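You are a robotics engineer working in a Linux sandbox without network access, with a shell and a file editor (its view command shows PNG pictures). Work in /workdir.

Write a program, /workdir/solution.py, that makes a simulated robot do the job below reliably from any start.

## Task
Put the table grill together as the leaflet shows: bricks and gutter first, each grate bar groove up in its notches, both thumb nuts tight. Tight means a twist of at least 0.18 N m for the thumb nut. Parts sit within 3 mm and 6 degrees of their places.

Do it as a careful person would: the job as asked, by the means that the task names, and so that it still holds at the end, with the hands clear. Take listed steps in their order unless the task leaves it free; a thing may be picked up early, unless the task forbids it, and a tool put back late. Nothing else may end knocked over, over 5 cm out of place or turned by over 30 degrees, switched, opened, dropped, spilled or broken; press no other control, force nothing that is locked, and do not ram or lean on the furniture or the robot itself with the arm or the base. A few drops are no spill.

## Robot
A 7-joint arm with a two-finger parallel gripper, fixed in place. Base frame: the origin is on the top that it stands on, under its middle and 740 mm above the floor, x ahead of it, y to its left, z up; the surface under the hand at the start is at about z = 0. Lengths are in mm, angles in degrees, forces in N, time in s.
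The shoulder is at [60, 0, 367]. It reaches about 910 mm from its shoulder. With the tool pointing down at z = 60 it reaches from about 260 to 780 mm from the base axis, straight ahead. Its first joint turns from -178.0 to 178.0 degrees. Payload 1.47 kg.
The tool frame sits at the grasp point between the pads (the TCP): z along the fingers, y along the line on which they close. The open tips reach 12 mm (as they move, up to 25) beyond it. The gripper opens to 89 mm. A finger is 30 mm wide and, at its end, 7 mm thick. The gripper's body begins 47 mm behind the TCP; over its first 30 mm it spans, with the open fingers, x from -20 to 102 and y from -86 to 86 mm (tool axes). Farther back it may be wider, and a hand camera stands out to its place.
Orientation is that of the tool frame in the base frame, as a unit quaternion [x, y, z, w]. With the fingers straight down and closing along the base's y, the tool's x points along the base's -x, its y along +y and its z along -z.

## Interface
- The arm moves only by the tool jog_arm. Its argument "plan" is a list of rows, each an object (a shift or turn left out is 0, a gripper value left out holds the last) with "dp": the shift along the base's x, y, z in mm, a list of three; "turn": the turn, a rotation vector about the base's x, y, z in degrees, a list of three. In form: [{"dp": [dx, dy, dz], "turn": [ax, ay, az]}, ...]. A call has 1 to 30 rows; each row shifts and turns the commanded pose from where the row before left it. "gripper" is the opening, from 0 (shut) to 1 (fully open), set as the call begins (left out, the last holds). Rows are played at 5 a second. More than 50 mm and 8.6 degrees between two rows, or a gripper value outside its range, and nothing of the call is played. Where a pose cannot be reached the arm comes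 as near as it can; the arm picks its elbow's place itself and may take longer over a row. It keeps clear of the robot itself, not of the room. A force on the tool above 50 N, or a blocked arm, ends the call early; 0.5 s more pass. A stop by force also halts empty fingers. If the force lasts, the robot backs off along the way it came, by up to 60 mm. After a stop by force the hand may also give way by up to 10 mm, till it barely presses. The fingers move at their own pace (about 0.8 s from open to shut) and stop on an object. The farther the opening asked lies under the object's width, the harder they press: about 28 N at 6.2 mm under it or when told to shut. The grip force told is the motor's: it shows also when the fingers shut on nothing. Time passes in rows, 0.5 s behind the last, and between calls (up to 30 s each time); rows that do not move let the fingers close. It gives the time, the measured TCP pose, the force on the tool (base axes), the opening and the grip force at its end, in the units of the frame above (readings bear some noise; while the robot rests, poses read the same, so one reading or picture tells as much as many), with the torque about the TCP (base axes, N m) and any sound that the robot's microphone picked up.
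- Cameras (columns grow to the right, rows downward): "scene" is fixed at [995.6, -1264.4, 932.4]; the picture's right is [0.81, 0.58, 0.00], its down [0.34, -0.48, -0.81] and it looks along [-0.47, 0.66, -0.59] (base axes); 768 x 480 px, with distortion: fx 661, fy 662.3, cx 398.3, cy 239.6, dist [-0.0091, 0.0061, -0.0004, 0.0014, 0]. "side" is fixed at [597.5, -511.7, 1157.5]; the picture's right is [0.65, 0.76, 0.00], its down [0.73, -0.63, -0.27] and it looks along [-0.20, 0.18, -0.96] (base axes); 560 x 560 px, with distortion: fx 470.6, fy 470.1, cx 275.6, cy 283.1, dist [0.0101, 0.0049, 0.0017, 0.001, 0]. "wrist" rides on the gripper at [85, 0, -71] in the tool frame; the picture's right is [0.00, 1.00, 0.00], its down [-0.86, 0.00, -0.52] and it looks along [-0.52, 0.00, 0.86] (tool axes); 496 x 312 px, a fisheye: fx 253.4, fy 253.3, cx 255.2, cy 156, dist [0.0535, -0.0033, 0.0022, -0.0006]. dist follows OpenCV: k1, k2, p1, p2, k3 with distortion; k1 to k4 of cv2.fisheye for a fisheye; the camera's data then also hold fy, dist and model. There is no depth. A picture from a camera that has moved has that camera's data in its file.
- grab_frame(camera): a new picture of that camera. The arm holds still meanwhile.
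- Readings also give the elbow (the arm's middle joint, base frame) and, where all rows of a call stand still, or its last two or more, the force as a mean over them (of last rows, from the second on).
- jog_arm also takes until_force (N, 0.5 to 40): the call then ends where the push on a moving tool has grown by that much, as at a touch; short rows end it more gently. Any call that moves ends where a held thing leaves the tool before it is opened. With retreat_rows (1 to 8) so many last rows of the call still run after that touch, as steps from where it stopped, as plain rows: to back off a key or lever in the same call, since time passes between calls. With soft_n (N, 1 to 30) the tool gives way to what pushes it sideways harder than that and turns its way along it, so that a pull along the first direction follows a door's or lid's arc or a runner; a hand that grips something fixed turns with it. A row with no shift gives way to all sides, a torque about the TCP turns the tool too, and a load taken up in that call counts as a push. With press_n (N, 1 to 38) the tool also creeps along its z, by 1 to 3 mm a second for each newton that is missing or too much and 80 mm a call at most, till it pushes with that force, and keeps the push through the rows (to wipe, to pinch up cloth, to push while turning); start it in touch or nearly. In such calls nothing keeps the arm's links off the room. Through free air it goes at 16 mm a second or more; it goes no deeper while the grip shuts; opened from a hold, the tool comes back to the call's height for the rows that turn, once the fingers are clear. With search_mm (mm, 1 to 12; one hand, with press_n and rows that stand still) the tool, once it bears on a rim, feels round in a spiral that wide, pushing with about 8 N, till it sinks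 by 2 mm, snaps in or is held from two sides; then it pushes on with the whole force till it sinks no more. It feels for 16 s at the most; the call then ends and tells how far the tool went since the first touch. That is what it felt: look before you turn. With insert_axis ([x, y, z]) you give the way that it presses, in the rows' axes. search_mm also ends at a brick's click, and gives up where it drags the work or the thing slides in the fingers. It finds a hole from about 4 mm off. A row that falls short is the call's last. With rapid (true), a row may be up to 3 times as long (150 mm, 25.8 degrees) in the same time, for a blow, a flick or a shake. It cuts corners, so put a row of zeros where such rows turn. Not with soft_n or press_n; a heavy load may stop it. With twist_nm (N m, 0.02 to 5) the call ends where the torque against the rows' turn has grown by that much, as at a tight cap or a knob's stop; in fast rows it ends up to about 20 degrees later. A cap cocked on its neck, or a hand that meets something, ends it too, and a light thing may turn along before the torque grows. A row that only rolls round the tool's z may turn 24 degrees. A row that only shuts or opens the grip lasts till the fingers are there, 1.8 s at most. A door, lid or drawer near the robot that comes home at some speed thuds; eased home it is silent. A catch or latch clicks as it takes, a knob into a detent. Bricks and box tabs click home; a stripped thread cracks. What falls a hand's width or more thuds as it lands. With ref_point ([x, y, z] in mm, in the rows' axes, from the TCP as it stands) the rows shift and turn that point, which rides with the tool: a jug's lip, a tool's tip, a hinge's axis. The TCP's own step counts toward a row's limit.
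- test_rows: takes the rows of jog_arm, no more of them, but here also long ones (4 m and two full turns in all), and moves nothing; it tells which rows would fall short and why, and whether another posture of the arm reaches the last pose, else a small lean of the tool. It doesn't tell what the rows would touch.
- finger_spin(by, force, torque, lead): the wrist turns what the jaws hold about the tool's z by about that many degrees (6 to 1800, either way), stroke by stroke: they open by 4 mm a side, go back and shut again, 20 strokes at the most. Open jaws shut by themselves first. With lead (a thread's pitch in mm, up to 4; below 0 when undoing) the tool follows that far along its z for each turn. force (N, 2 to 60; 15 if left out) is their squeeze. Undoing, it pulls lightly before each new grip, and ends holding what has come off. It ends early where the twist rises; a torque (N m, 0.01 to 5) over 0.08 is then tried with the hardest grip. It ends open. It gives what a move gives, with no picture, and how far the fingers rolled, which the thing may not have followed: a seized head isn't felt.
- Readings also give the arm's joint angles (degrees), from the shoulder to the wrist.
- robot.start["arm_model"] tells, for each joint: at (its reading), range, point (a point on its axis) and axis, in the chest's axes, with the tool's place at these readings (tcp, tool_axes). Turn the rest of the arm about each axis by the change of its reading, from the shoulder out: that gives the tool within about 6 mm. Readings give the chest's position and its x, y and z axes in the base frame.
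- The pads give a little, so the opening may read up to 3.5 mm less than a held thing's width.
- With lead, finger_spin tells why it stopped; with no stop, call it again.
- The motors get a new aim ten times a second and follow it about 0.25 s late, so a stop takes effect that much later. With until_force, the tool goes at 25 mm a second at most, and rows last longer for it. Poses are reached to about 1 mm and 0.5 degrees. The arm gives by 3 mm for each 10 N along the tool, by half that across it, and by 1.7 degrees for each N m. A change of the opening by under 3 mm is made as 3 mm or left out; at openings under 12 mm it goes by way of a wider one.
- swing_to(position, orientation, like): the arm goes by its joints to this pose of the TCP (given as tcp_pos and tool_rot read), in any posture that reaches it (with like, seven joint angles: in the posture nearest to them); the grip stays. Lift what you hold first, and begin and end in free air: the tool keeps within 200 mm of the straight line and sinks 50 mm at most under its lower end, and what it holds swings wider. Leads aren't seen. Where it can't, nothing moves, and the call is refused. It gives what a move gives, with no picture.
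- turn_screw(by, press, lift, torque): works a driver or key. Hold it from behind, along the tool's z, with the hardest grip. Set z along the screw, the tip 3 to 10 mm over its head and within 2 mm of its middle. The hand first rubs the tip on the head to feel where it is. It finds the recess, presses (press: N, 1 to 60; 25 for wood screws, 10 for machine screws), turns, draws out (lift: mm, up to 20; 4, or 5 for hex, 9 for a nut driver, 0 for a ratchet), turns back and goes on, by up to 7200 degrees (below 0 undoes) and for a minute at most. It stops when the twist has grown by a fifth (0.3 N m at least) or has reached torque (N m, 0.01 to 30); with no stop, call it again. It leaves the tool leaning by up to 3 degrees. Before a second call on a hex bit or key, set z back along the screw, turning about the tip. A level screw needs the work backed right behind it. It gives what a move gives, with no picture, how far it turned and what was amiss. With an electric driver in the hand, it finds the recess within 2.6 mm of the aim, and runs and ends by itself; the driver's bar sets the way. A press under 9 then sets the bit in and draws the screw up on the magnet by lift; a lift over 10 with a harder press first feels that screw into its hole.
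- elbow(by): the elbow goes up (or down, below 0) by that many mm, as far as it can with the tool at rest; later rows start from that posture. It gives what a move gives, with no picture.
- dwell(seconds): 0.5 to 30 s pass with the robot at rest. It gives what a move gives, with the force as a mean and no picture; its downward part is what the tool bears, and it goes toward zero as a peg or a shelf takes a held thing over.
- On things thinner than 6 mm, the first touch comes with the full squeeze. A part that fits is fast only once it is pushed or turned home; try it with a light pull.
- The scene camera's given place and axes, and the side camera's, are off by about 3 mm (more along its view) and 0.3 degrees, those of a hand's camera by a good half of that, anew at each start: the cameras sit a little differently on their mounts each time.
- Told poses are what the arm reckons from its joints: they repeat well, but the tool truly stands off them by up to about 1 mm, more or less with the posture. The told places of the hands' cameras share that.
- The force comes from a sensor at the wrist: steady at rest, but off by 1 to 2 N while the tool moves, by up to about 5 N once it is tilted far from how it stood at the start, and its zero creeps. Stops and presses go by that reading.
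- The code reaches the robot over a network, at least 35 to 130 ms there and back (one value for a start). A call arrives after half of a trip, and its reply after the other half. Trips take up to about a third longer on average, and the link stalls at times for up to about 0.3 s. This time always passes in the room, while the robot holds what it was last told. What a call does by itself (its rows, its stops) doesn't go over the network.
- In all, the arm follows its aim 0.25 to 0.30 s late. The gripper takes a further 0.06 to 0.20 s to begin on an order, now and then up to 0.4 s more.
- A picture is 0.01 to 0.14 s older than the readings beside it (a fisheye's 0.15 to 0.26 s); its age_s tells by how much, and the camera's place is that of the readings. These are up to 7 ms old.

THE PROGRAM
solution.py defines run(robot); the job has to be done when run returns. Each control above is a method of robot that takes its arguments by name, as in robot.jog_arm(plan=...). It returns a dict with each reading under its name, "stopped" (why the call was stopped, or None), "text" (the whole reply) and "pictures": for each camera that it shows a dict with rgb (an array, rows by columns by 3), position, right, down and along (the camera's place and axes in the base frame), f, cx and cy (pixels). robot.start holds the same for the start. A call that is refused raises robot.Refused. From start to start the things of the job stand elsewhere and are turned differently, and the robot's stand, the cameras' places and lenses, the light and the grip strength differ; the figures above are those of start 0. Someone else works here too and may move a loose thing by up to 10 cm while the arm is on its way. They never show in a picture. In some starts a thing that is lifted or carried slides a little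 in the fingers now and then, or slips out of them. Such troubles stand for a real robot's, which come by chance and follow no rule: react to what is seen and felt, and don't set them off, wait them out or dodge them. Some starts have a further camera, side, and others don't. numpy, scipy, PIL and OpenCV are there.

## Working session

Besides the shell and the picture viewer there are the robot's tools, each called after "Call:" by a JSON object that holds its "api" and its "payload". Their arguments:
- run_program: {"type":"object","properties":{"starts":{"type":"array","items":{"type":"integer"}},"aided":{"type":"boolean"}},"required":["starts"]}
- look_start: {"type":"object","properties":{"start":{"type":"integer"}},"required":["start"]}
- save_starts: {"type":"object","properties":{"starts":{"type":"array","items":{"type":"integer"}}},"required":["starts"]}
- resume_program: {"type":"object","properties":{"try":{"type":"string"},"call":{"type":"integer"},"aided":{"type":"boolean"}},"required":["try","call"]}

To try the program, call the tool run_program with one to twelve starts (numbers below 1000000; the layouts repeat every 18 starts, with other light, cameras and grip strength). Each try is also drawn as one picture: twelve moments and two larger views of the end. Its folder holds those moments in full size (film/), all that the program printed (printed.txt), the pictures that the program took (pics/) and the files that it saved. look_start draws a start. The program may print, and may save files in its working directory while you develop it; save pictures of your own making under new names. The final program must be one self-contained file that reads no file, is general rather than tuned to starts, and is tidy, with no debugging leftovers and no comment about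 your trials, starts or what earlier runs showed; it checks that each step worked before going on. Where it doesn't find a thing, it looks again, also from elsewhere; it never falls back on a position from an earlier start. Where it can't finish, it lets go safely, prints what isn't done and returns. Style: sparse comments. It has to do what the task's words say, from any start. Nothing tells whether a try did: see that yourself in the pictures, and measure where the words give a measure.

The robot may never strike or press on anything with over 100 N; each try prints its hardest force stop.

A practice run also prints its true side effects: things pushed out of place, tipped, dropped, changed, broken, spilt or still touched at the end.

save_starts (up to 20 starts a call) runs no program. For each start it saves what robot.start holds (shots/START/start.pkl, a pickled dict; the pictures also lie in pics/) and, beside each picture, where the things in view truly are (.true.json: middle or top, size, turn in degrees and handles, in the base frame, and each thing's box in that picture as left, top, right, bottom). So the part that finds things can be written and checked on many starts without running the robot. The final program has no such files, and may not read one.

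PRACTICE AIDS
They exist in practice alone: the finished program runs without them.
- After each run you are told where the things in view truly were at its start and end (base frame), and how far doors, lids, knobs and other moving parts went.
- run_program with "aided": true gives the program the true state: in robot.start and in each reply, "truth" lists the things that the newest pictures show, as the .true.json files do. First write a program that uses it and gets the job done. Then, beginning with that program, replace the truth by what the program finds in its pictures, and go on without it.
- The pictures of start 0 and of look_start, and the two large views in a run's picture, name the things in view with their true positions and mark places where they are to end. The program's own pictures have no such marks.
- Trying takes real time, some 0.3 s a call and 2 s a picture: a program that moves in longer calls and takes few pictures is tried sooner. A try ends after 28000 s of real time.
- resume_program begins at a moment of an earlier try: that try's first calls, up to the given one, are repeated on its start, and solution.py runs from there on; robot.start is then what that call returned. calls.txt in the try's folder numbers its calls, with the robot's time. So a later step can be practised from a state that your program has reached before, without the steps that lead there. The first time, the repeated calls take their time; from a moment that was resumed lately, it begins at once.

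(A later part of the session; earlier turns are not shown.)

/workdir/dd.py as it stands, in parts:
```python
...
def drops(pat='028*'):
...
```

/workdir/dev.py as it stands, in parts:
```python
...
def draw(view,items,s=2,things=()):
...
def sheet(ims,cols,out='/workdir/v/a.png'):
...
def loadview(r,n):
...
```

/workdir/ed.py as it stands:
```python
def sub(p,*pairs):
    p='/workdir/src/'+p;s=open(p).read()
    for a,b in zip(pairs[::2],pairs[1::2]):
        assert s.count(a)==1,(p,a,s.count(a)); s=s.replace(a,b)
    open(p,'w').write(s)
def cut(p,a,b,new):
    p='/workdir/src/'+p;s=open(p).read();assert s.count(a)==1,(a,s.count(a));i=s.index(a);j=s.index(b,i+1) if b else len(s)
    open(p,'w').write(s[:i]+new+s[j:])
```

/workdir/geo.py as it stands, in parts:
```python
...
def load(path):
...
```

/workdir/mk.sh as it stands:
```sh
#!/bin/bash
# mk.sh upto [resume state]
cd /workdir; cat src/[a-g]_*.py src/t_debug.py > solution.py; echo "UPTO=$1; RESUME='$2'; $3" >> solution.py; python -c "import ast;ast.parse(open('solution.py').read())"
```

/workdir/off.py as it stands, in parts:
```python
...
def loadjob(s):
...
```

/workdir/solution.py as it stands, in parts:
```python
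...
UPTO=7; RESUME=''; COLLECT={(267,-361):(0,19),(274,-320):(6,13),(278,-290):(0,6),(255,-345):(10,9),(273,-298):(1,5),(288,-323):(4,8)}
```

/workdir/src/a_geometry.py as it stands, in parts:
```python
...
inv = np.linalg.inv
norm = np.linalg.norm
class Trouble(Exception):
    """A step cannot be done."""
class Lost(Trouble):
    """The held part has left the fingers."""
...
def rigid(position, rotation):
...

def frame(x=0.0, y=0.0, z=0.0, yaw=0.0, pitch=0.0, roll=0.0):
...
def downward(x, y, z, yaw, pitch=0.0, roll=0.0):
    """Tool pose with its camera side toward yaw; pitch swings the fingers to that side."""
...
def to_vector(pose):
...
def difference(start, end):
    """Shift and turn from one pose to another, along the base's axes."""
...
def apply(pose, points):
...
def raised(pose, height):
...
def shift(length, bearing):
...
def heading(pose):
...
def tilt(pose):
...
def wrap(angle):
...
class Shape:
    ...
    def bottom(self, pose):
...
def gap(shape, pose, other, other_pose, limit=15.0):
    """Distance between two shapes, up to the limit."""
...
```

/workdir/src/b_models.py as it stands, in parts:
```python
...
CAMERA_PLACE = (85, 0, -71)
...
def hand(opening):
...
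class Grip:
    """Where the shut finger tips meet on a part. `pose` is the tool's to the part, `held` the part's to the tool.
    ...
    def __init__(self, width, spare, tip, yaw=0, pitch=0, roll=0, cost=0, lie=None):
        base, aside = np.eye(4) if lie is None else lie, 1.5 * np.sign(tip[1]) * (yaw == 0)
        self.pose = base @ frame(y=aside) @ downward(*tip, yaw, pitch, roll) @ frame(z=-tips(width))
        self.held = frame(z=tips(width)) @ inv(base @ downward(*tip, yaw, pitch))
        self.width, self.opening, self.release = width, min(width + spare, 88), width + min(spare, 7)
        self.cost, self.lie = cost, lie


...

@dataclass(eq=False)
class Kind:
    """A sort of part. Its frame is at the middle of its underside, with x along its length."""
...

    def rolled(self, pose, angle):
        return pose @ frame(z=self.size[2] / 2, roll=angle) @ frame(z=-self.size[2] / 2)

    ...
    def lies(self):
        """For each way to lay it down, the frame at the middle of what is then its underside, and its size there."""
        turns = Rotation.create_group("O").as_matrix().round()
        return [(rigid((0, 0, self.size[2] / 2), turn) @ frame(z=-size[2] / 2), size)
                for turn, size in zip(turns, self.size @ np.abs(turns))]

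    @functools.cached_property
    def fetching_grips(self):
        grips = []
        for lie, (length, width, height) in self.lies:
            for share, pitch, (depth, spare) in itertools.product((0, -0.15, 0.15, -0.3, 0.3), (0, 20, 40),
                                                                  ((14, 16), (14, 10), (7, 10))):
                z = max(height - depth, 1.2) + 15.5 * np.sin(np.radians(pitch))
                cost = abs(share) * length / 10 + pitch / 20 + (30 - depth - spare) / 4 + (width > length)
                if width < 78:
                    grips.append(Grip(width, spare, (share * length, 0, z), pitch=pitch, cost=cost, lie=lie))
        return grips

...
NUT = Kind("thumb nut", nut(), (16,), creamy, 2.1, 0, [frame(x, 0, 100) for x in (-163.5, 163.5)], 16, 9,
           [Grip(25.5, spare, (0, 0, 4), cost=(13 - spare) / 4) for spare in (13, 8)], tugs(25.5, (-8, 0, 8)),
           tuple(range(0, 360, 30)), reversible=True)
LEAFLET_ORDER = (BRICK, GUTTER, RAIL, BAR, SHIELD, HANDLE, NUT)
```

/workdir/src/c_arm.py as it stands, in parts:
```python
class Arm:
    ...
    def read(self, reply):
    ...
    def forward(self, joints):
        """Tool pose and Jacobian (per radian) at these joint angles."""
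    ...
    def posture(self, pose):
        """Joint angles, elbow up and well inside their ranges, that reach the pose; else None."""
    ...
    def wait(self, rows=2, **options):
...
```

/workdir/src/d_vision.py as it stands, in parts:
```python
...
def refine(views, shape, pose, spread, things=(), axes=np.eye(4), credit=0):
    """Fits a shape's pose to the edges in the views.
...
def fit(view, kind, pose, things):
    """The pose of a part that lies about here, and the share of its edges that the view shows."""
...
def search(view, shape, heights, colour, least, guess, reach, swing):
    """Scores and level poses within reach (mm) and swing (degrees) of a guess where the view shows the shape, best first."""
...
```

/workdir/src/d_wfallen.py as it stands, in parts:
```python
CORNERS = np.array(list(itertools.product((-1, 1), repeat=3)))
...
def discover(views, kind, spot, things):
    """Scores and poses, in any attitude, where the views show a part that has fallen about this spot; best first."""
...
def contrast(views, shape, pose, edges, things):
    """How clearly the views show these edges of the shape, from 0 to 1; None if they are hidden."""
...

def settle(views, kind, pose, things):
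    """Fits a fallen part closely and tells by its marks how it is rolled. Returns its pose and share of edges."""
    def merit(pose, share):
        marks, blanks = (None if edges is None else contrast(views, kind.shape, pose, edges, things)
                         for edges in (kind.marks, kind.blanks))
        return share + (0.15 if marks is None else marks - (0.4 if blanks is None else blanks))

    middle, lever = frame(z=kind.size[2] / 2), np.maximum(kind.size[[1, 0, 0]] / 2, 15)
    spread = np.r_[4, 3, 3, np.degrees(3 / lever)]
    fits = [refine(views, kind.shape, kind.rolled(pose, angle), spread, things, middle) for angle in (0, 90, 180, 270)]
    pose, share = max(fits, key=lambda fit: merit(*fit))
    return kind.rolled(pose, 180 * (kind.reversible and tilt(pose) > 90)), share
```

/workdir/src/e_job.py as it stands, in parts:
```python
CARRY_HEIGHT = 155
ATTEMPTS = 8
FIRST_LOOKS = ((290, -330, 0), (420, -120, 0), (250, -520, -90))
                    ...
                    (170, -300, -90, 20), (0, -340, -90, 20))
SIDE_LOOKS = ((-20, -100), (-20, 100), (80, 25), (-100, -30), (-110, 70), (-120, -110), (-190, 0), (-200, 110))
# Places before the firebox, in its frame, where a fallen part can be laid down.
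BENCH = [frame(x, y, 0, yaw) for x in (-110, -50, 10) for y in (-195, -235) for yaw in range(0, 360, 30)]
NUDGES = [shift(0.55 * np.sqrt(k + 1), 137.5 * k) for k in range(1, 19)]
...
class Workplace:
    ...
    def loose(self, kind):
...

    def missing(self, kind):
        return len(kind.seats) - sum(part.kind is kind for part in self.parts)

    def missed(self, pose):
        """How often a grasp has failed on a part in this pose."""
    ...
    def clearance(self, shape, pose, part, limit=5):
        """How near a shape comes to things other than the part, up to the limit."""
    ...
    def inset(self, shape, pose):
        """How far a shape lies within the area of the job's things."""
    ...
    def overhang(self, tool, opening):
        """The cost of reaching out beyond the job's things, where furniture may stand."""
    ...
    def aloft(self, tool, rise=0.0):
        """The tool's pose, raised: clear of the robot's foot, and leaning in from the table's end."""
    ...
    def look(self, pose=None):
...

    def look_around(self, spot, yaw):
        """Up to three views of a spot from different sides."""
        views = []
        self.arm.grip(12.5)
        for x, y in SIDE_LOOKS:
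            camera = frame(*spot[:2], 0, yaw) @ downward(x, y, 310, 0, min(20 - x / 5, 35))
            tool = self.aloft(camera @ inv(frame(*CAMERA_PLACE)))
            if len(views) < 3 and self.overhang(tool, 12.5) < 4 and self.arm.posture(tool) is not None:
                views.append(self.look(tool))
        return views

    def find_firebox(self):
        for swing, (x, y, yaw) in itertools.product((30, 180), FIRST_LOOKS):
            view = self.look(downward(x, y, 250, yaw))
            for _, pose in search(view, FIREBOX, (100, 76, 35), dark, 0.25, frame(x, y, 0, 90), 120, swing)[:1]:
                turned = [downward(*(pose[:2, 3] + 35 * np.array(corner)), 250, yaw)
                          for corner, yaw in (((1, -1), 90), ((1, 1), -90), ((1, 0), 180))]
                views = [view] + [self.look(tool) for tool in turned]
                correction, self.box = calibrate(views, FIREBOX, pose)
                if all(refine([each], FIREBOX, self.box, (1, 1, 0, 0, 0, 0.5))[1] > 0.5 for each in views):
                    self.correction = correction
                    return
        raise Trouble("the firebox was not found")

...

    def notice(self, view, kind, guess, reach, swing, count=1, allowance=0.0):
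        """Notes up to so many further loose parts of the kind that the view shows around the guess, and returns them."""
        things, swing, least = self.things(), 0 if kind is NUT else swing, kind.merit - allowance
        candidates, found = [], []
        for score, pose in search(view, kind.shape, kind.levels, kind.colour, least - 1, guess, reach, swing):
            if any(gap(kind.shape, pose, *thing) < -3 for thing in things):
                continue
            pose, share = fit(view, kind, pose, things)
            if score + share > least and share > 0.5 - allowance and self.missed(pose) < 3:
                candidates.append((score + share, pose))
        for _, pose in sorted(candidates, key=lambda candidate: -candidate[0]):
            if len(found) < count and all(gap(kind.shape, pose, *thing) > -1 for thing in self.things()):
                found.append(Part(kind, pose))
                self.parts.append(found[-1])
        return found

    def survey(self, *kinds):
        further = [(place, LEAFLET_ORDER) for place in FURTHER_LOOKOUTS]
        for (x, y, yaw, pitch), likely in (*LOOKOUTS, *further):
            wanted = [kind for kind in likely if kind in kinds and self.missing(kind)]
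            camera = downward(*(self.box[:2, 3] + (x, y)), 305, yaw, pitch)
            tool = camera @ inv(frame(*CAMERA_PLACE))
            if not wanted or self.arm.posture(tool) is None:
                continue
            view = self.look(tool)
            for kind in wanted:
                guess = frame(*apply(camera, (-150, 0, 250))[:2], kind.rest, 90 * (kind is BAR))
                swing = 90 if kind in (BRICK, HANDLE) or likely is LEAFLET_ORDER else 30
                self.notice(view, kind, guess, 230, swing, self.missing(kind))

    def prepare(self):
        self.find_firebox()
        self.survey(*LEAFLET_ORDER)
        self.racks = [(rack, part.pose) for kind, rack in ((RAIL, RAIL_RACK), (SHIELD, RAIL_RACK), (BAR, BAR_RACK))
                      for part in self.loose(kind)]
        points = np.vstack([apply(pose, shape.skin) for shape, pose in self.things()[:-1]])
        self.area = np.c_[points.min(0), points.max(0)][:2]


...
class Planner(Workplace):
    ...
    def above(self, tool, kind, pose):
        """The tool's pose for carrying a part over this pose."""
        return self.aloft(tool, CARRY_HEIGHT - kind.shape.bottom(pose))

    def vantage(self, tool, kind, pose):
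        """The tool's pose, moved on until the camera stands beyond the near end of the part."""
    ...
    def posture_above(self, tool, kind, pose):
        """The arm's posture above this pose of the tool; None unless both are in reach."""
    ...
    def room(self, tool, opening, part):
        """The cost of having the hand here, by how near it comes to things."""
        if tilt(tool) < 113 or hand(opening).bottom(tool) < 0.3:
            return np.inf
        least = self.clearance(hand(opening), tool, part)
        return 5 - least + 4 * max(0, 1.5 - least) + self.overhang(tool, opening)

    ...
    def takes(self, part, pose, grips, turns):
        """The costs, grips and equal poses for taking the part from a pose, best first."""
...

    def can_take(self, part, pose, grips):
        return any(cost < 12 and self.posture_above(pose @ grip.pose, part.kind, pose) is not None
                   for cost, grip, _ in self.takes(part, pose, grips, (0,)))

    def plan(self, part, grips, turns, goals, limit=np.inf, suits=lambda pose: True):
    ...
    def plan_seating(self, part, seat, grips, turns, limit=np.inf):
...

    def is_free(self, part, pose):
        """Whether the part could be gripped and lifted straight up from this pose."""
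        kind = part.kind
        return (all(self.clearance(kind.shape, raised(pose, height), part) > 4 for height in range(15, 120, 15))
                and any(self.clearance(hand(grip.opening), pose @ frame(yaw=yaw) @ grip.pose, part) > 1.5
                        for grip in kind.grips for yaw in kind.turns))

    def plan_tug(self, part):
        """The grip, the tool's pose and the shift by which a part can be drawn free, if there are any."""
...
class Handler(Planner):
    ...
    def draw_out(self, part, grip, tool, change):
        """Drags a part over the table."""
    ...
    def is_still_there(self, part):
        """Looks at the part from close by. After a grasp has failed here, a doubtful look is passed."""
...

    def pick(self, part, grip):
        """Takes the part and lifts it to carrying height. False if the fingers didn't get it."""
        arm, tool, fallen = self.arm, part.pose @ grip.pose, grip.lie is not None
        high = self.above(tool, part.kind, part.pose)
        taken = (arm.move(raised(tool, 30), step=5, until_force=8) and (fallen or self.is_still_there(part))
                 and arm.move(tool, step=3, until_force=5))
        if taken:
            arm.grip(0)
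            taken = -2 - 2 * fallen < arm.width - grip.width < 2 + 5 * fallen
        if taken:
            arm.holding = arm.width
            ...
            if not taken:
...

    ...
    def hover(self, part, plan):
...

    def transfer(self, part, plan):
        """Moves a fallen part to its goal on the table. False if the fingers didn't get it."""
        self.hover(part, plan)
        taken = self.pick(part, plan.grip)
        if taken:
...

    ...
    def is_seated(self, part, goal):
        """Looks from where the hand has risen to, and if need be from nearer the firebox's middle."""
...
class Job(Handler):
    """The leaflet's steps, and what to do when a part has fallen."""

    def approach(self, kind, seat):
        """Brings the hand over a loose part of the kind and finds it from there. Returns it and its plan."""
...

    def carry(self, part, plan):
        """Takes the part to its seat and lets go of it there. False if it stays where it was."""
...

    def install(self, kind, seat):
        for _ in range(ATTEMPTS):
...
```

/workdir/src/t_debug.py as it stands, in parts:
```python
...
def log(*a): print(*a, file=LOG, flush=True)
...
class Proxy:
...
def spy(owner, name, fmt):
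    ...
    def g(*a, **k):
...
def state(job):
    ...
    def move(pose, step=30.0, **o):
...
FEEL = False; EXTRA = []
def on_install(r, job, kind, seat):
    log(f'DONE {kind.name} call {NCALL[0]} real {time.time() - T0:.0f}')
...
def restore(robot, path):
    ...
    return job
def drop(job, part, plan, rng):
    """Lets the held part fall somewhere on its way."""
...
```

```bash
cd /workdir && cat > t.py <<'E'
from ed import *
cut('d_wfallen.py','def settle(',None,'''def settle(views, kind, guesses, things):
    """The best close fit of a fallen part from these guesses, and how clearly the views show its edges."""
    middle, lever = frame(z=kind.size[2] / 2), np.maximum(kind.size[[1, 0, 0]] / 2, 15)
    spread, fits = np.r_[4, 3, 3, np.degrees(3 / lever)], []
    for guess, angle in itertools.product(guesses, range(0, 180, 30)):
        pose, _ = refine(views, kind.shape, kind.rolled(guess, angle), spread, things, middle)
        fits.append((pose, np.minimum(apply(pose, CORNERS * kind.size / 2 + middle[:3, 3])[:, 2].min() + 1.5, 0) / 20))
    for guess, (lie, size) in itertools.product(guesses[:1], kind.lies):
        flat = frame(*(guess @ middle)[:2, 3], 0, heading(guess @ lie)) @ inv(lie)
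        if abs(lie[0, 0]) == 1 and (guess @ middle)[2, 3] < size[2] / 2 + 8:
            fits.append((refine(views, kind.shape, flat, (4, 4, 0, 0, 0, 3), things, lie)[0], 0.05))
    merits = [(contrast(views, kind.shape, pose, kind.shape.edges, things) or 0) + bonus for pose, bonus in fits]
    return fits[np.argmax(merits)][0], max(merits)


def orient(views, kind, pose, things):
    """Of the poses that give the part this outline, the one whose marks the views bear out best."""
    def merit(pose):
        marks, blanks = (None if edges is None else contrast(views, kind.shape, pose, edges, things)
                         for edges in (kind.marks, kind.blanks))
        return 0.15 if marks is None else marks - (0.4 if blanks is None else blanks)

    poses = [kind.rolled(pose, angle) for angle in range(0, 360, 90 if kind.size[1] == kind.size[2] else 180)]
    poses = sorted(poses, key=tilt)
    return max(poses[:len(poses) // 2] if kind.reversible else poses, key=merit)
''')
sub('b_models.py','''        turns = Rotation.create_group("O").as_matrix().round()
        return [(rigid((0, 0, self.size[2] / 2), turn) @ frame(z=-size[2] / 2), size)
                for turn, size in zip(turns, self.size @ np.abs(turns))]
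''','''        turns, (low, high) = Rotation.create_group("O").as_matrix().round(), self.shape.bounds[0].T
        return [(rigid((low + high) / 2, turn) @ frame(z=-size[2] / 2), size)
                for turn, size in zip(turns, (high - low) @ np.abs(turns))]
''')
cut('b_models.py','''            for share, pitch, (depth, spare) in''','''@dataclass(eq=False)
class Part''','''            leans = ((0, 0), (20, 0), (40, 0), (0, -20), (0, 20))
            for share, (pitch, roll), (depth, spare) in itertools.product((0, -0.15, 0.15, -0.3, 0.3), leans,
                                                                          ((14, 16), (14, 10), (9, 10))):
                z = max(height - depth, 1.2) + 15.5 * np.sin(np.radians(pitch))
                cost = abs(share) * length / 10 + (pitch + 3 * abs(roll)) / 20 + (30 - depth - spare) / 4
                if width < 78:
                    grips.append(Grip(width, spare + abs(roll) * depth / 30, (share * length, 0, z), 0, pitch, roll,
                                      cost + (width > length), lie))
        return grips

    @functools.cached_property
    def tipping_grips(self):
        """Grips that hold it both lying and stood on its end."""
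        return [Grip(width, spare, (min(12, length / 2 - 13), 0, max(13, height - 6)), 0, 50, 0, (22 - spare) / 5, lie)
                for lie, (length, width, height) in self.lies if width < 78 and length > 1.5 * height
                for spare in (22, 12)]


''')
sub('b_models.py','self.width, self.opening, self.release = width, min(width + spare, 88), width + min(spare, 7)','self.width, self.opening, self.release = width, min(round(width + spare, 1), 88), width + min(spare, 7)')
cut('e_job.py','    def look_around(self, spot, yaw):','    def find_firebox','''    def look_around(self, kind, pose):
        """Views from up to three sides of a part that may lie about here."""
        def tools(turn):
            cameras = (frame(*middle[:2], 0, heading(pose) + turn) @ downward(x, y, height, 0, min(24 - x / 5, 35))
                       for x, y in SIDE_LOOKS)
            places = (self.aloft(camera @ inv(frame(*CAMERA_PLACE))) for camera in cameras)
            return [tool for tool in places if self.overhang(tool, 12) < 4 and self.arm.posture(tool) is not None][:3]

        corners = apply(pose, kind.shape.corners)
        middle, height = corners.mean(0), max(310, corners[:, 2].max() + 140)
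        turns = sorted(range(0, 360, 30), key=lambda turn: abs(np.sin(np.radians(turn))) + abs(
            wrap(heading(pose) + turn - heading(self.arm.aim))) / 1000)
        self.arm.grip(12)
        return [self.look(tool) for tool in max(map(tools, turns), key=len)]

''')
sub('e_job.py','SIDE_LOOKS = ((-20, -100), (-20, 100), (80, 25), (-100, -30), (-110, 70), (-120, -110), (-190, 0), (-200, 110))',
'SIDE_LOOKS = ((20, -110), (20, 110), (110, 45), (110, -45), (-70, 0))',
'''    def prepare(self):''','''    def sight(self, part):
        """Looks for a fallen part about its pose, in any attitude. False if it isn't seen."""
        kind, things = part.kind, self.things(part)
        views = self.look_around(kind, part.pose)
        if len(views) < 2:
            return False
        found = [(score, pose) for score, pose in discover(views, kind, kind.middle(part.pose)[:2], things)
                 if all(gap(kind.shape, pose, *thing) > -5 for thing in things)]
        if not found:
            return False
        pose, clarity = settle(views, kind, [pose for _, pose in found[:3]], things)
        if found[0][0] + clarity < 1.05:
            return False
        part.pose = orient(views, kind, pose, things)
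        return True

    def locate(self, part):
        """Finds a fallen part, searching ever farther around. False if it isn't found."""
        kind, last = part.kind, part.pose
        for step in (np.eye(4), *(shift(length, bearing) for length in (130, 260) for bearing in range(0, 360, 60))):
            part.pose = guess = step @ last
            if self.inset(NUT.shape, guess) > -40 or guess is last:
                if self.sight(part) and (norm(kind.middle(part.pose)[:2] - kind.middle(guess)[:2]) < 25
                                         and abs(part.pose[:3, 0] @ guess[:3, 0]) > 0.9 or self.sight(part)):
                    return True
        return False

    def prepare(self):''',
'''    def can_take(self, part, pose, grips):
        return any(cost < 12 and self.posture_above(pose @ grip.pose, part.kind, pose) is not None
                   for cost, grip, _ in self.takes(part, pose, grips, (0,)))
''','''    def can_take(self, part, pose, grips):
        return any(cost < 14 and self.posture_above(take @ grip.pose, part.kind, take) is not None
                   for cost, grip, take in self.takes(part, pose, grips, part.kind.turns))
''',
'''    def is_free(self, part, pose):''','''    def plan_transfer(self, part, grips, stance, later):
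        """A way to rest the part on the bench, with a grip's lie in this stance, so that `later` grips can take it."""
        @functools.cache
        def places(lie):
            resting = stance @ inv(np.frombuffer(lie).reshape(4, 4))
            goals = (spot @ raised(resting, -shape.bottom(resting)) for spot in BENCH)
            return [goal for goal in goals if self.clearance(shape, self.box @ goal, part, 13) > 12
                    and self.inset(shape, self.box @ goal) > -10]

        shape = part.kind.shape
        return self.plan(part, grips, part.kind.turns if part.kind is NUT else (0,),
                         lambda grip: places(grip.lie.tobytes()), 30, lambda pose: self.can_take(part, pose, later))

    def is_free(self, part, pose):''',
'''        return 5 - least + 4 * max(0, 1.5 - least) + self.overhang(tool, opening)''',
'''        return 5 - least + 4 * max(0, 1.5 - least) + self.overhang(tool, opening)''',
'''        taken = (arm.move(raised(tool, 30), step=5, until_force=8) and (fallen or self.is_still_there(part))
''','''        before = tool @ frame(z=-30) if fallen else raised(tool, 30)
        taken = (arm.move(before, step=5, until_force=8) and (fallen or self.is_still_there(part))
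''','taken = -2 - 2 * fallen < arm.width - grip.width < 2 + 5 * fallen','taken = abs(arm.width - grip.width) < (min(7, grip.width / 2) if fallen else 2)',
'''    def transfer(self, part, plan):
        """Moves a fallen part to its goal on the table. False if the fingers didn't get it."""
        self.hover(part, plan)
''','''    def transfer(self, part, plan):
        """Moves a fallen part to its goal on the table. False if the fingers didn't get it."""
        self.hover(part, plan)
''')
sub('b_models.py','''    def rolled(self, pose, angle):''','''    def middle(self, pose):
        return apply(pose, (0, 0, self.size[2] / 2))

    def rolled(self, pose, angle):''')
sub('e_job.py','''        return self.aloft(tool, CARRY_HEIGHT - kind.shape.bottom(pose))''','''        heights = apply(pose, kind.shape.corners)[:, 2]
        return self.aloft(tool, max(CARRY_HEIGHT - heights.min(), heights.max() + 75 - tool[2, 3]))''')
cut('e_job.py','    def install(self, kind, seat):',None,'''    def fill(self, seat, part, plan):
        """Takes the part to the seat and checks it there. False if it has to be looked for."""
        if not self.carry(part, plan):
            return self.missed(part.pose) < 2
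        if self.is_seated(part, plan.goal):
            part.seat = seat
        return part.seat is seat

    def is_settled(self, part):
        """Whether a fallen part has come to lie in a seat, or upright where it can be taken the usual way."""
        kind, level = part.kind, frame(*part.pose[:3, 3], heading(part.pose))
        if tilt(part.pose) > 5:
            return False
        for seat, yaw in itertools.product(self.vacant(kind) if kind is not NUT else (), kind.turns):
            error = difference(self.box @ seat @ frame(yaw=yaw), level)
            if norm(error[:3]) < 2 and abs(error[5]) < 3 and tilt(part.pose) < 2.5:
                part.seat = seat
                return True
        level[2, 3] = min((level[2, 3], kind.rest, -kind.shape.bottom(np.eye(4))),
                          key=lambda height: abs(height - level[2, 3]) + 2.5 * (height == level[2, 3]))
        if self.missed(level) < 2 and self.can_take(part, level, kind.grips):
            part.pose = level
            return True
        return False

    def set_right(self, part, seat):
        """Moves a fallen part one step nearer to standing upright in a free place."""
        kind, flat, on_end = part.kind, np.eye(4), frame(pitch=90)
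        upright, rolled = ([grip for grip in kind.fetching_grips if (tilt(grip.lie) < 1) == wanted] for wanted in (1, 0))
        laying, tipping = ([grip for grip in kind.tipping_grips if (tilt(grip.lie) < 1) == wanted] for wanted in (1, 0))
        if kind.rescues:
            if plan := self.plan_seating(part, seat, kind.rescues, (0,), 25):
                self.hover(part, plan)
                return self.fill(seat, part, plan)
            plan = self.plan_transfer(part, rolled, flat, kind.rescues)
        elif not (plan := self.plan_transfer(part, upright + laying, flat, kind.grips)):
            if plan := self.plan_transfer(part, tipping, on_end, laying):
                if not self.transfer(part, plan):
                    return False
                plan = self.plan_transfer(part, laying, flat, kind.grips)
            else:
                plan = self.plan_transfer(part, rolled, flat, tipping + laying)
        if plan is None:
            raise Trouble(f"a {kind.name} has fallen where it cannot be taken up")
        return self.transfer(part, plan)

    def retrieve(self, part, seat):
        """Finds a part that has fallen, and sees to it until it is seated or can be taken the usual way."""
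        for _ in range(ATTEMPTS):
            if not self.locate(part):
                return self.parts.remove(part)
            if self.is_settled(part):
                return
            try:
                self.set_right(part, seat)
            except Lost:
                part.pose = self.arm.pose @ part.held
            if part.seat is not None:
                return
        raise Trouble(f"a fallen {part.kind.name} could not be set right")

    def install(self, kind, seat):
        for _ in range(ATTEMPTS):
            part, plan = self.approach(kind, seat)
            try:
                in_order = self.fill(seat, part, plan)
            except Lost:
                part.pose, in_order = self.arm.pose @ part.held, False
            if not in_order:
                self.retrieve(part, seat)
            if part.seat is not None:
                return
        raise Trouble(f"a {kind.name} could not be put in place")
''')
sub('e_job.py','''    def missing(self, kind):''','''    def vacant(self, kind):
        return [seat for seat in kind.seats if not any(part.seat is seat for part in self.parts)]

    def missing(self, kind):''')
E
python t.py && grep -n "CARRY_HEIGHT" src/*.py
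```

```text
src/e_job.py:3:CARRY_HEIGHT = 155
src/e_job.py:205:        return self.aloft(tool, max(CARRY_HEIGHT - heights.min(), heights.max() + 75 - tool[2, 3]))
```

```bash
cd /workdir && cat > t.py <<'E'
from ed import *
cut('e_job.py','    def notice(self, view','    def survey','''    def detect(self, view, kind, guess, reach, swing, things, allowance=0.0):
        """The level poses about the guess, clear of the things, where the view shows a part of the kind; best first."""
        swing, least = 0 if kind is NUT else swing, kind.merit - allowance
        candidates, found = [], []
        for score, pose in search(view, kind.shape, kind.levels, kind.colour, least - 1, guess, reach, swing):
            if any(gap(kind.shape, pose, *thing) < -3 for thing in things):
                continue
            pose, share = fit(view, kind, pose, things)
            if score + share > least and share > 0.5 - allowance and self.missed(pose) < 3:
                candidates.append((score + share, pose))
        for _, pose in sorted(candidates, key=lambda candidate: -candidate[0]):
            if all(gap(kind.shape, pose, *thing) > -1 for thing in things + [(kind.shape, other) for other in found]):
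                found.append(pose)
        return found

''')
sub('e_job.py','''                self.notice(view, kind, guess, 230, swing, self.missing(kind))
''','''                found = self.detect(view, kind, guess, 230, swing, self.things())
                self.parts += [Part(kind, pose) for pose in found[:self.missing(kind)]]
''','ATTEMPTS = 8','ATTEMPTS = 10')
cut('e_job.py','    def approach(self, kind, seat):','    def carry(','')
cut('e_job.py','    def install(self, kind, seat):',None,'''    def attempt(self, part, seat):
        """Goes for a loose part. False if it doesn't lie as it should."""
        kind = part.kind
        if kind.tugs and not self.is_free(part, part.pose) and (tug := self.plan_tug(part)):
            self.draw_out(part, *tug)
            return True
        plan = self.plan_seating(part, seat, kind.grips, kind.turns)
        if plan is None:
            return False
        self.arm.grip(plan.grip.opening)
        view = self.look(self.vantage(self.above(plan.take @ plan.grip.pose, kind, plan.take), kind, plan.take))
        found = (self.detect(view, kind, plan.take, 20, 8, self.things(part), 0.3)
                 or self.detect(view, kind, plan.take, 120, 90, self.things(part)))
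        if not found:
            return False
        part.pose = found[0]
        return norm(difference(plan.take, part.pose)) > 8 or self.fill(seat, part, plan)

    def install(self, kind):
        """Puts one more part of the kind in its place."""
        seat = self.vacant(kind)[0]
        for _ in range(ATTEMPTS):
            if not self.loose(kind):
                self.survey(kind)
            if not self.loose(kind):
                raise Trouble(f"no {kind.name} was found")
            part = max(self.loose(kind), key=lambda each: norm(each.pose[:2, 3]))
            try:
                in_order = self.attempt(part, seat)
            except Lost:
                part.pose, in_order = self.arm.pose @ part.held, False
            if not in_order:
                self.retrieve(part, seat)
            if part.seat is not None:
                return
        raise Trouble(f"a {kind.name} could not be put in place")
''')
# debug
sub('t_debug.py','def on_install(r, job, kind, seat):','def on_install(r, job, kind):')
cut('t_debug.py','def drop(job',None,'''def desc(kind, p): return f'{kind.middle(p).round(1)} h {heading(p):.0f} tilt {tilt(p):.0f} y_z {p[2, 1]:.2f}'
def true_near(job, kind, p):
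    T = [t for t in job.arm.robot.last.get('truth') or () if kind.name.split()[-1] in t['name']]
    t = min(T, key=lambda t: norm(np.array(t['centre']) - kind.middle(p)), default=None)
    return t and (t['centre'], t['yaw'], t['tilt'])
_around = Job.look_around
def around(job, kind, pose):
    views = _around(job, kind, pose); job.seen = [v.n for v in views]; return views
Job.look_around = around
_sight = Job.sight
def sight(job, part):
    guess = part.pose; r = _sight(job, part)
    log('SIGHT', part.kind.name, r, job.seen, desc(part.kind, part.pose), 'true', true_near(job, part.kind, part.pose))
    pickle.dump(dict(kind=LEAFLET_ORDER.index(part.kind), fell=guess, found=r and part.pose, views=job.seen, truth=job.arm.robot.last.get('truth'), part=job.parts.index(part), label=LABEL[0]), open(f'drop{NCALL[0]:04d}.pkl', 'wb'))
    return r
Job.sight = sight; LABEL = [None]
spy(globals(), 'discover', lambda r, *a: log('  discover', np.array([x[0] for x in r])))
spy(globals(), 'settle', lambda r, *a: log('  settle %.2f' % r[1]))
spy(Job, 'is_settled', lambda r, job, part: log('SETTLED', r, part.seat is not None))
spy(Job, 'transfer', lambda r, job, part, plan: log('TRANSFER', r, desc(part.kind, job.box @ plan.goal)))
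_retrieve = Job.retrieve
def retrieve(job, part, seat):
    log('FELL', NCALL[0], part.kind.name, 'from', part.pose[:3, 3].round()); pickle.dump(dict(state(job), fallen=job.parts.index(part)), open(f'state{NCALL[0]:04d}.pkl', 'wb'))
    _retrieve(job, part, seat)
Job.retrieve = retrieve
_insert = Job.insert
def insert(job, part, goal):
    """Lets the held part fall somewhere on its way, if the test asks for it."""
    key = (part.kind.name, len(job.vacant(part.kind)))
    if not DROPS or key in DROPPED or RNG[0].random() > DROPS.get(part.kind, 0):
        DROPPED.add(key); return _insert(job, part, goal)
    DROPPED.add(key); arm, rng = job.arm, RNG[0]
    end = job.above(job.box @ goal @ inv(part.held), part.kind, job.box @ goal)
    j0, j1, f = arm.posture(arm.aim), arm.posture(end), np.clip(rng.uniform(-0.3, 1.1), 0, 1)
    arm.swing(arm.forward(j0 + f * (j1 - j0))[0]); arm.holding = None
    arm.wait(5, gripper=min(1, (arm.width + 30) / 88)); log('FORCED', part.kind.name, 'f %.2f' % f)
    raise Lost('forced')
Job.insert = insert; DROPS = None; DROPPED = set(); RNG = [None]
def rolltest(job, kind):
    """Lays a part on the bench in each roll, and looks at it."""
    part = max(job.loose(kind), key=lambda each: norm(each.pose[:2, 3]))
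    if not job.locate(part): return
    for angle in (90, 180, -90, 0):
        now = [g for g in kind.tipping_grips if tilt(part.pose @ g.lie) < 25]
        then = [g for g in kind.tipping_grips if tilt(frame(roll=angle) @ g.lie) < 1]
        plan = job.plan_transfer(part, now, frame(pitch=90), then)
        if not plan or not job.transfer(part, plan): log('ROLLTEST failed'); return
        plan = job.plan_transfer(part, then, np.eye(4), kind.tipping_grips)
        if not plan or not job.transfer(part, plan): log('ROLLTEST failed'); return
        LABEL[0] = want = part.pose; job.sight(part); LABEL[0] = None
        log('ROLL', kind.name, angle, 'error', difference(want @ frame(z=kind.size[2] / 2), part.pose @ frame(z=kind.size[2] / 2)))
        part.pose = min((kind.rolled(part.pose @ frame(yaw=y), a) for a in (0, 90, 180, 270) for y in (0, 180)), key=lambda p: norm(difference(want, p)[3:]))
    job.is_settled(part)
ROLLS = ()
def run(robot):
    robot = Proxy(robot); RNG[0] = np.random.default_rng(int(robot.start['pictures']['wrist']['rgb'].sum()) if 'wrist' in robot.start['pictures'] else 0)
    try:
        if RESUME:
            job = restore(robot, RESUME); fallen = pickle.load(open(RESUME, 'rb')).get('fallen')
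            if fallen is not None:
                part = job.parts[fallen]; DROPPED.add((part.kind.name, len(job.vacant(part.kind)))); job.retrieve(part, job.vacant(part.kind)[0])
        else: job = Job(robot); job.prepare()
        for kind in LEAFLET_ORDER[:UPTO]:
            if kind in ROLLS: rolltest(job, kind)
            while job.vacant(kind): job.install(kind)
        for kind in LEAFLET_ORDER[UPTO:]:
            if kind in ROLLS: rolltest(job, kind)
    except Exception:
        log(traceback.format_exc()); print(traceback.format_exc()[-100:]); robot.grab_frame(camera='scene')
''')
E
python t.py && ./mk.sh 1 '' 'ROLLS=(GUTTER,BAR,HANDLE)' && cat > t2.py <<'E'
exec(open('/workdir/dd.py').read().split("if __name__")[0])
D=drops()
for i in (5,7,11,20,23,27,0,21,3):
    d=D[i];V=[loadview(d['dir'],n) for n in d['views']];job=loadjob(V[0].state);kind=d['kind'];things=job.things()
    cache=pickle.load(open('disc.pkl','rb'))
    if i not in cache: continue
    t=time.time();p,c=settle(V,kind,[x[1] for x in cache[i][:3]],things);p=orient(V,kind,p,things)
    print(i,kind.name,'%.2f %.2f'%(cache[i][0][0],c),kind.middle(p).round(1),round(heading(p)),round(tilt(p)),'%.1fs'%(time.time()-t))
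    part=Part(kind,p);job.parts.append(part);t=time.time()
    def tr(part,plan):
        print('   transfer from tool tilt %.0f to'%(180-tilt(plan.take@plan.grip.pose)),kind.middle(job.box@plan.goal).round(),'tilt %.0f'%tilt(plan.goal),'pitch',np.round(plan.goal[2,0]),'cost',plan.grip.cost,'%.1fs'%(time.time()-t));part.pose=job.box@plan.goal;return True
    job.transfer=tr
    for k in range(4):
        if job.is_settled(part): print('   settled',part.pose[:3,3]);break
        try: job.set_right(part,kind.seats[0])
        except Trouble as e: print('   ',e);break
E
python t2.py
```

```text
5 grate bar 0.80 0.79 [ 415.3 -618.5   18.4] 106 90 2.4s
   transfer from tool tilt 44 to [ 430. -322.   95.] tilt 90 pitch 1.0 cost 0.0 0.6s
   transfer from tool tilt 40 to [ 449. -377.   13.] tilt 0 pitch 0.0 cost 0.0 0.8s
   settled [ 448.55 -377.2     5.  ]
7 grate bar 0.55 0.68 [ 289.8 -462.2   66.3] -164 17 3.8s
   transfer from tool tilt 17 to [ 460. -436.   13.] tilt 0 pitch 0.0 cost 7.2 1.6s
   settled [ 460.12 -436.07    5.  ]
11 grate bar 0.58 0.61 [ 282.5 -410.9   76.3] 134 68 3.3s
   transfer from tool tilt 50 to [ 460. -436.   13.] tilt 0 pitch 0.0 cost 3.0 0.5s
   settled [ 460.12 -436.07    5.  ]
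20 fat gutter 0.85 0.57 [ 478.7 -116.1   27.4] 96 88 5.0s
   transfer from tool tilt 53 to [ 445. -396.  120.] tilt 90 pitch -1.0 cost 2.0 0.9s
    a fat gutter has fallen where it cannot be taken up
23 fat gutter 0.94 0.82 [ 406.4 -146.    33.8] 115 90 3.8s
   transfer from tool tilt 40 to [ 426. -417.  120.] tilt 90 pitch 1.0 cost 0.0 0.4s
    a fat gutter has fallen where it cannot be taken up
27 grate bar 0.67 0.79 [ 409.5 -526.6   19. ] -100 109 4.1s
   transfer from tool tilt 24 to [ 466. -367.    8.] tilt 90 pitch 0.0 cost 1.0 1.6s
   transfer from tool tilt 50 to [ 454. -309.   95.] tilt 90 pitch 1.0 cost 0.0 2.0s
   transfer from tool tilt 40 to [ 504. -365.   13.] tilt 0 pitch 0.0 cost 0.0 2.2s
   settled [ 503.9  -364.75    5.  ]
0 firebrick 1.33 0.84 [ 300.4 -412.3   46. ] 94 11 3.0s
    a firebrick has fallen where it cannot be taken up
3 fat gutter 0.73 0.80 [ 431.9 -107.5   38. ] 178 141 3.4s
   transfer from tool tilt 51 to [ 449. -377.   13.] tilt 90 pitch 0.0 cost 3.6 1.6s
   transfer from tool tilt 50 to [ 424. -321.  120.] tilt 90 pitch -1.0 cost 0.0 2.0s
   transfer from tool tilt 40 to [ 449. -377.   11.] tilt 0 pitch 0.0 cost 0.0 2.2s
   settled [ 448.55 -377.2     0.  ]
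```

```bash
cd /workdir && cat > t2.py <<'E'
exec(open('/workdir/dd.py').read().split("if __name__")[0])
D=drops();cache=pickle.load(open('disc.pkl','rb'))
d=D[0];V=[loadview(d['dir'],n) for n in d['views']];job=loadjob(V[0].state);kind=d['kind'];things=job.things()
p,c=settle(V,kind,[x[1] for x in cache[0][:3]],things);p=orient(V,kind,p,things);part=Part(kind,p);job.parts.append(part)
print(apply(inv(job.box)@p,kind.shape.corners).round())
for c,g,t in job.takes(part,p,kind.fetching_grips,(0,))[:8]: print(round(c,1),g.width,g.opening,g.cost,round(job.clearance(hand(g.opening),t@g.pose,part),1),job.posture_above(t@g.pose,kind,t) is not None,tilt(g.lie))
d=D[20];V=[loadview(d['dir'],n) for n in d['views']];job=loadjob(V[0].state);kind=d['kind'];things=job.things()
print(to_vector(job.correction))
for s,p in cache[20][:4]: print(s,kind.middle(p),heading(p),tilt(p),np.degrees(p[2,0]))
for z in (0,2,4):
  p,sh=refine(V,kind.shape,frame(477,-114,z,95),(4,4,0,0,0,3),things);print(p[:3,3],heading(p),sh,contrast(V,kind.shape,p,kind.shape.edges,things),contrast(V,kind.shape,p,kind.marks,things))
p,sh=refine(V,kind.shape,frame(477,-114,0,95),(4,4,0,0,0,3),things)
sheet([draw(v,[(kind.shape,p)],3)[:700,:900] for v in V]+[draw(V[1],[],3)[:700,:900]],2)
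E
rm -f v/a.png; python t2.py
```

```text
[[-96. -63.  30.]
 [-96. -67.  52.]
 [-89. -10.  40.]
 [-90. -14.  62.]
 [-22. -71.  30.]
 [-23. -76.  52.]
 [-16. -19.  40.]
 [-16. -23.  62.]]
5.1 74.0 88 3.62 3.5 True 0.0
5.6 74.0 84.0 5.5600000000000005 5 True 0.0
6.0 74.0 88 2.81 1.8 True 0.0
6.1 74.0 84.0 4.75 3.7 True 0.0
6.4 74.0 84.0 6.37 5 True 0.0
8.1 74.0 84.0 5.12 2.0 True 0.0
8.4 74.0 84.0 5.5600000000000005 2.1 True 0.0
8.4 74.0 88 6.75 3.3 False 0.0
[-0.26 -1.62 -1.5  -0.    0.11  0.12]
0.8521535992622375 [ 478.48 -116.41   13.2 ] 94.73390598078153 3.4729825309645266 -1.1704302171168794
0.7729029655456543 [ 476.21 -119.18   23.87] 94.66857847316088 91.7858156928969 -5.284847607492361
0.7386717200279236 [ 478.31 -116.15   23.57] 95.85744353596915 173.1062926562876 5.79384365226709
0.6938440799713135 [ 477.82 -117.72   33.43] -84.40603072702503 1.3465600436262428 -1.0032198782497523
[ 479.12 -116.41   -0.  ] 95.04788907366684 0.5533963895963597 0.4610803548005852 0.596730379731595
[ 479.12 -115.92    2.  ] 95.20014739988844 0.5186623393253936 0.4746237184380814 0.5841749863351804
[ 478.92 -115.23    4.  ] 95.1114368376959 0.5041528358124187 0.47875634979806225 0.5551172981091779
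```

View /workdir/v/a.png

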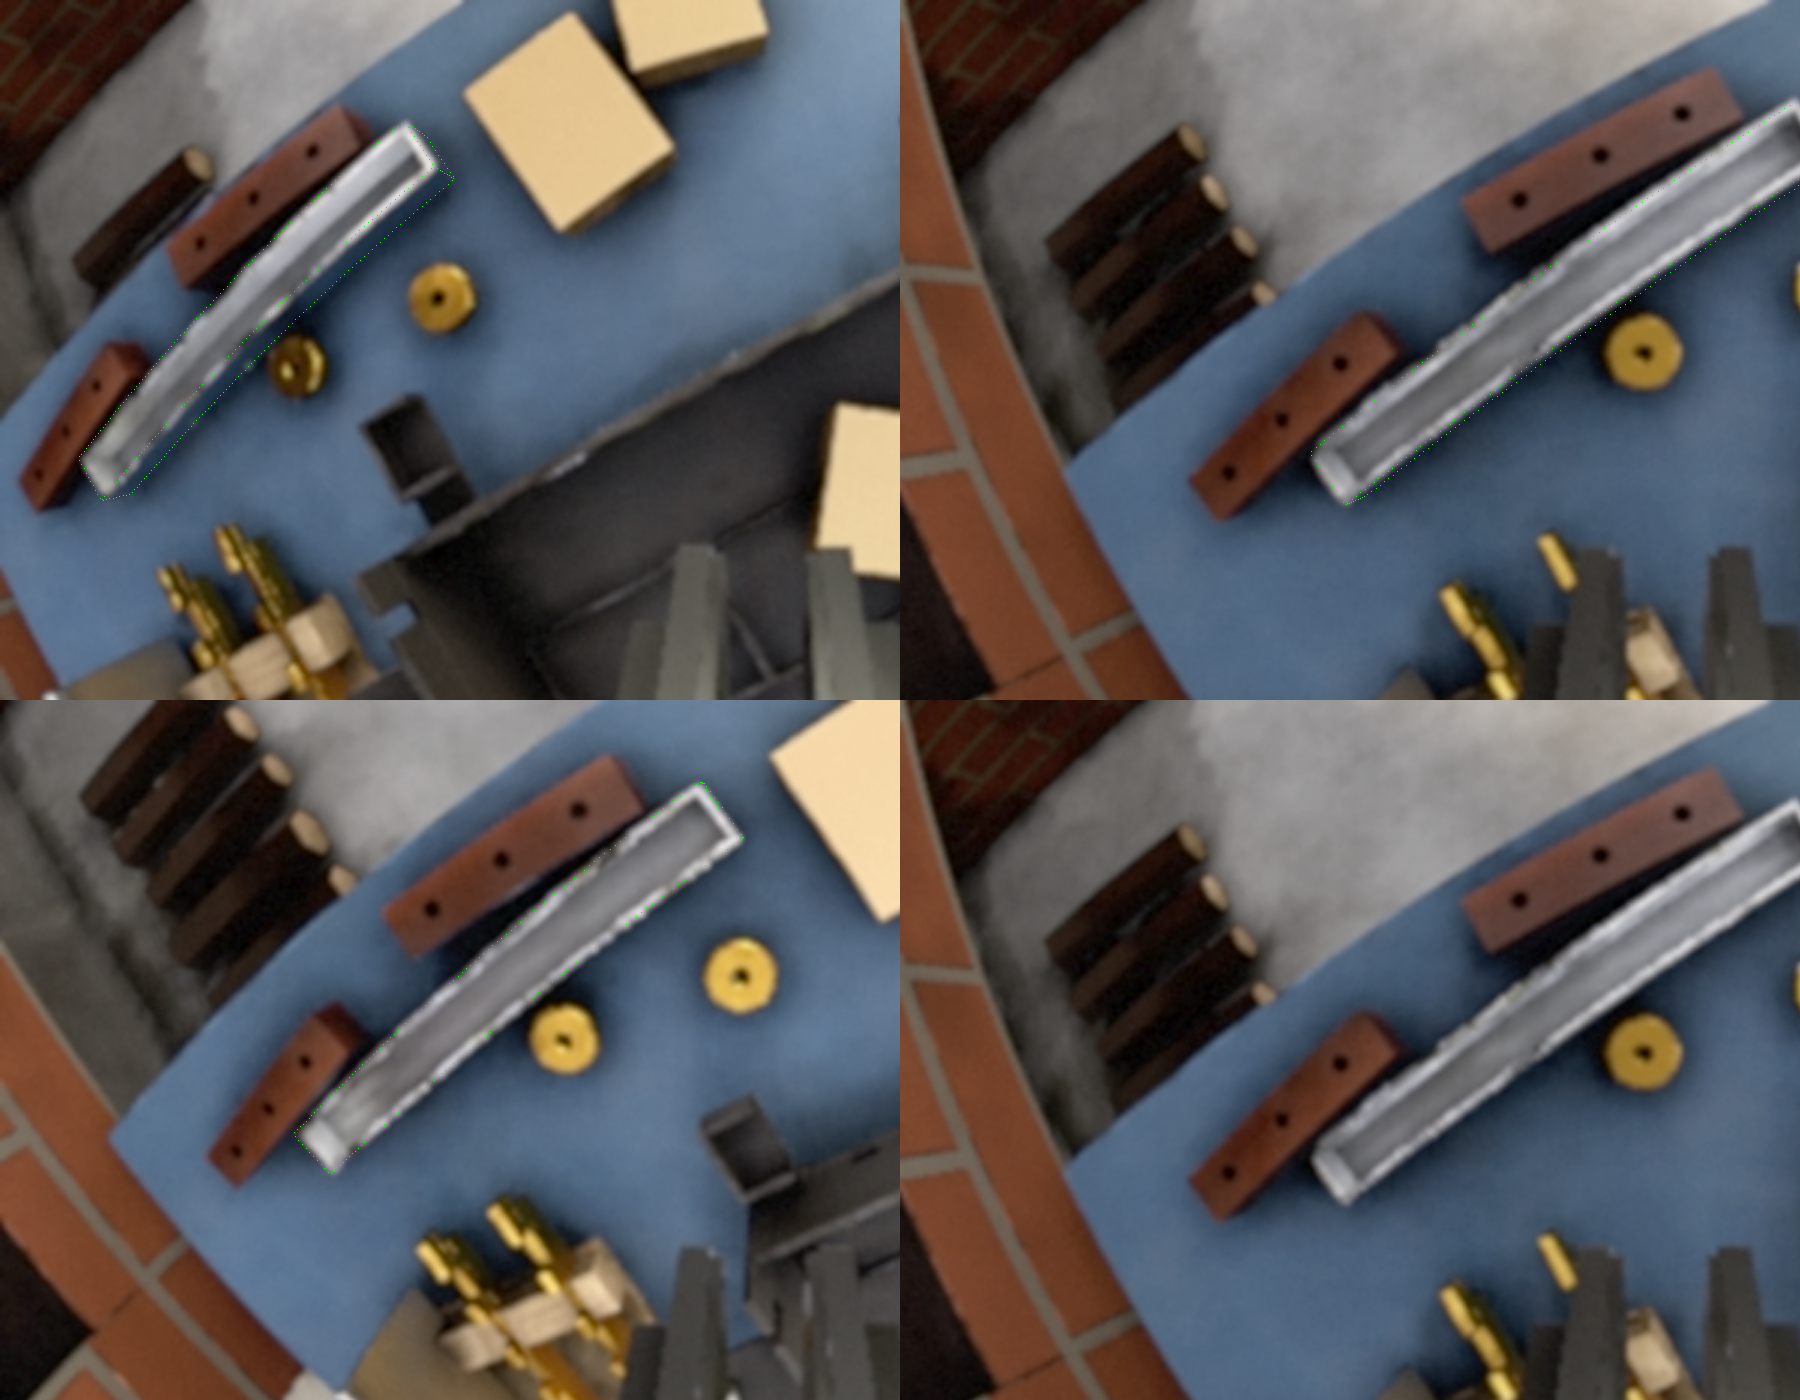

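```bash
cd /workdir && cat > t.py <<'E'
from ed import *
sub('d_wfallen.py','things, lie)[0], 0.05))','things, lie)[0], 0.15))')
sub('e_job.py','BENCH = [frame(x, y, 0, yaw) for x in (-110, -50, 10) for y in (-195, -235) for yaw in range(0, 360, 30)]',
'''BENCH = [frame(x, y, 0, yaw) for x in range(-155, 206, 45) for y in (-170, -205, -240) for yaw in range(0, 360, 30)]''')
cut('e_job.py','    def pick(self, part, grip):','        if taken:\n            arm.grip(0)','''    def line_up(self, part, grip):
        """Centres the fingers on a fallen part by a look from close by."""
        part.pose, _ = refine([self.look()], part.kind.shape, part.pose, (0, 2.5, 0, 0, 0, 1), self.things(part),
                              inv(grip.held))
        return self.arm.move(part.pose @ grip.pose @ frame(z=-30), step=3, until_force=5)

    def pick(self, part, grip):
        """Takes the part and lifts it to carrying height. False if the fingers didn't get it."""
        arm, tool, fallen = self.arm, part.pose @ grip.pose, grip.lie is not None
        high = self.above(tool, part.kind, part.pose)
        taken = (arm.move(tool @ frame(z=-30) if fallen else raised(tool, 30), step=5, until_force=8)
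                 and (self.line_up(part, grip) if fallen else self.is_still_there(part))
                 and arm.move(tool := part.pose @ grip.pose, step=3, until_force=5))
''')
E
python t.py; cat > t2.py <<'E'
exec(open('/workdir/dd.py').read().split("if __name__")[0])
D=drops()
for i in (20,23,0):
    d=D[i];V=[loadview(d['dir'],n) for n in d['views']];job=loadjob(V[0].state);kind=d['kind'];things=job.things()
    cache=pickle.load(open('disc.pkl','rb'))
    t=time.time();p,c=settle(V,kind,[x[1] for x in cache[i][:3]],things);p=orient(V,kind,p,things)
    print(i,kind.name,'%.2f %.2f'%(cache[i][0][0],c),kind.middle(p).round(1),round(heading(p)),round(tilt(p)),'%.1fs'%(time.time()-t))
    part=Part(kind,p);job.parts.append(part);t=time.time()
    def tr(part,plan):
        print('   transfer from tool tilt %.0f to'%(180-tilt(plan.take@plan.grip.pose)),kind.middle(job.box@plan.goal).round(),'tilt %.0f'%tilt(plan.goal),'pitch',np.round(plan.goal[2,0]),'cost',plan.grip.cost,'%.1fs'%(time.time()-t));part.pose=job.box@plan.goal;return True
    job.transfer=tr
    for k in range(4):
        if job.is_settled(part): print('   settled',part.pose[:3,3]);break
        try: job.set_right(part,kind.seats[0])
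        except Trouble as e: print('   ',e);break
E
python t2.py; ./mk.sh 1 '' 'ROLLS=(GUTTER,BAR,HANDLE)'
```

```text
20 fat gutter 0.85 0.65 [ 476.9 -116.3   13. ] 95 90 5.5s
   transfer from tool tilt 50 to [ 419. -441.  120.] tilt 90 pitch -1.0 cost 2.0 1.6s
   transfer from tool tilt 40 to [ 495. -454.   11.] tilt 0 pitch 0.0 cost 0.0 2.7s
   settled [ 494.91 -454.15    0.  ]
23 fat gutter 0.94 0.82 [ 406.4 -146.    33.8] 115 90 4.1s
   transfer from tool tilt 40 to [ 405. -370.  120.] tilt 90 pitch 1.0 cost 0.0 1.3s
   transfer from tool tilt 40 to [ 411. -422.   11.] tilt 0 pitch 0.0 cost 0.0 2.3s
   settled [ 411.2  -422.05    0.  ]
0 firebrick 1.33 0.84 [ 300.4 -412.3   46. ] 94 11 2.9s
   transfer from tool tilt 9 to [ 392. -220.   11.] tilt 0 pitch 0.0 cost 3.62 3.0s
   settled [ 392.2  -220.12    0.  ]
```

```bash
cd /workdir && cat > t.py <<'E'
from ed import *
sub('t_debug.py','''    if not job.locate(part): return
''','''    LABEL[0] = part.pose; ok = job.sight(part); LABEL[0] = None
    part.pose = frame(*kind.middle(part.pose)[:2], kind.rest, heading(part.pose))
    plan = job.plan_transfer(part, [g for g in kind.fetching_grips if tilt(g.lie) < 1], np.eye(4), kind.tipping_grips)
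    if not plan or not job.transfer(part, plan): log('ROLLTEST no fetch'); return
''')
E
python t.py; ./mk.sh 1 '' 'ROLLS=(GUTTER,BAR,HANDLE)'
```

```text
(no output)
```

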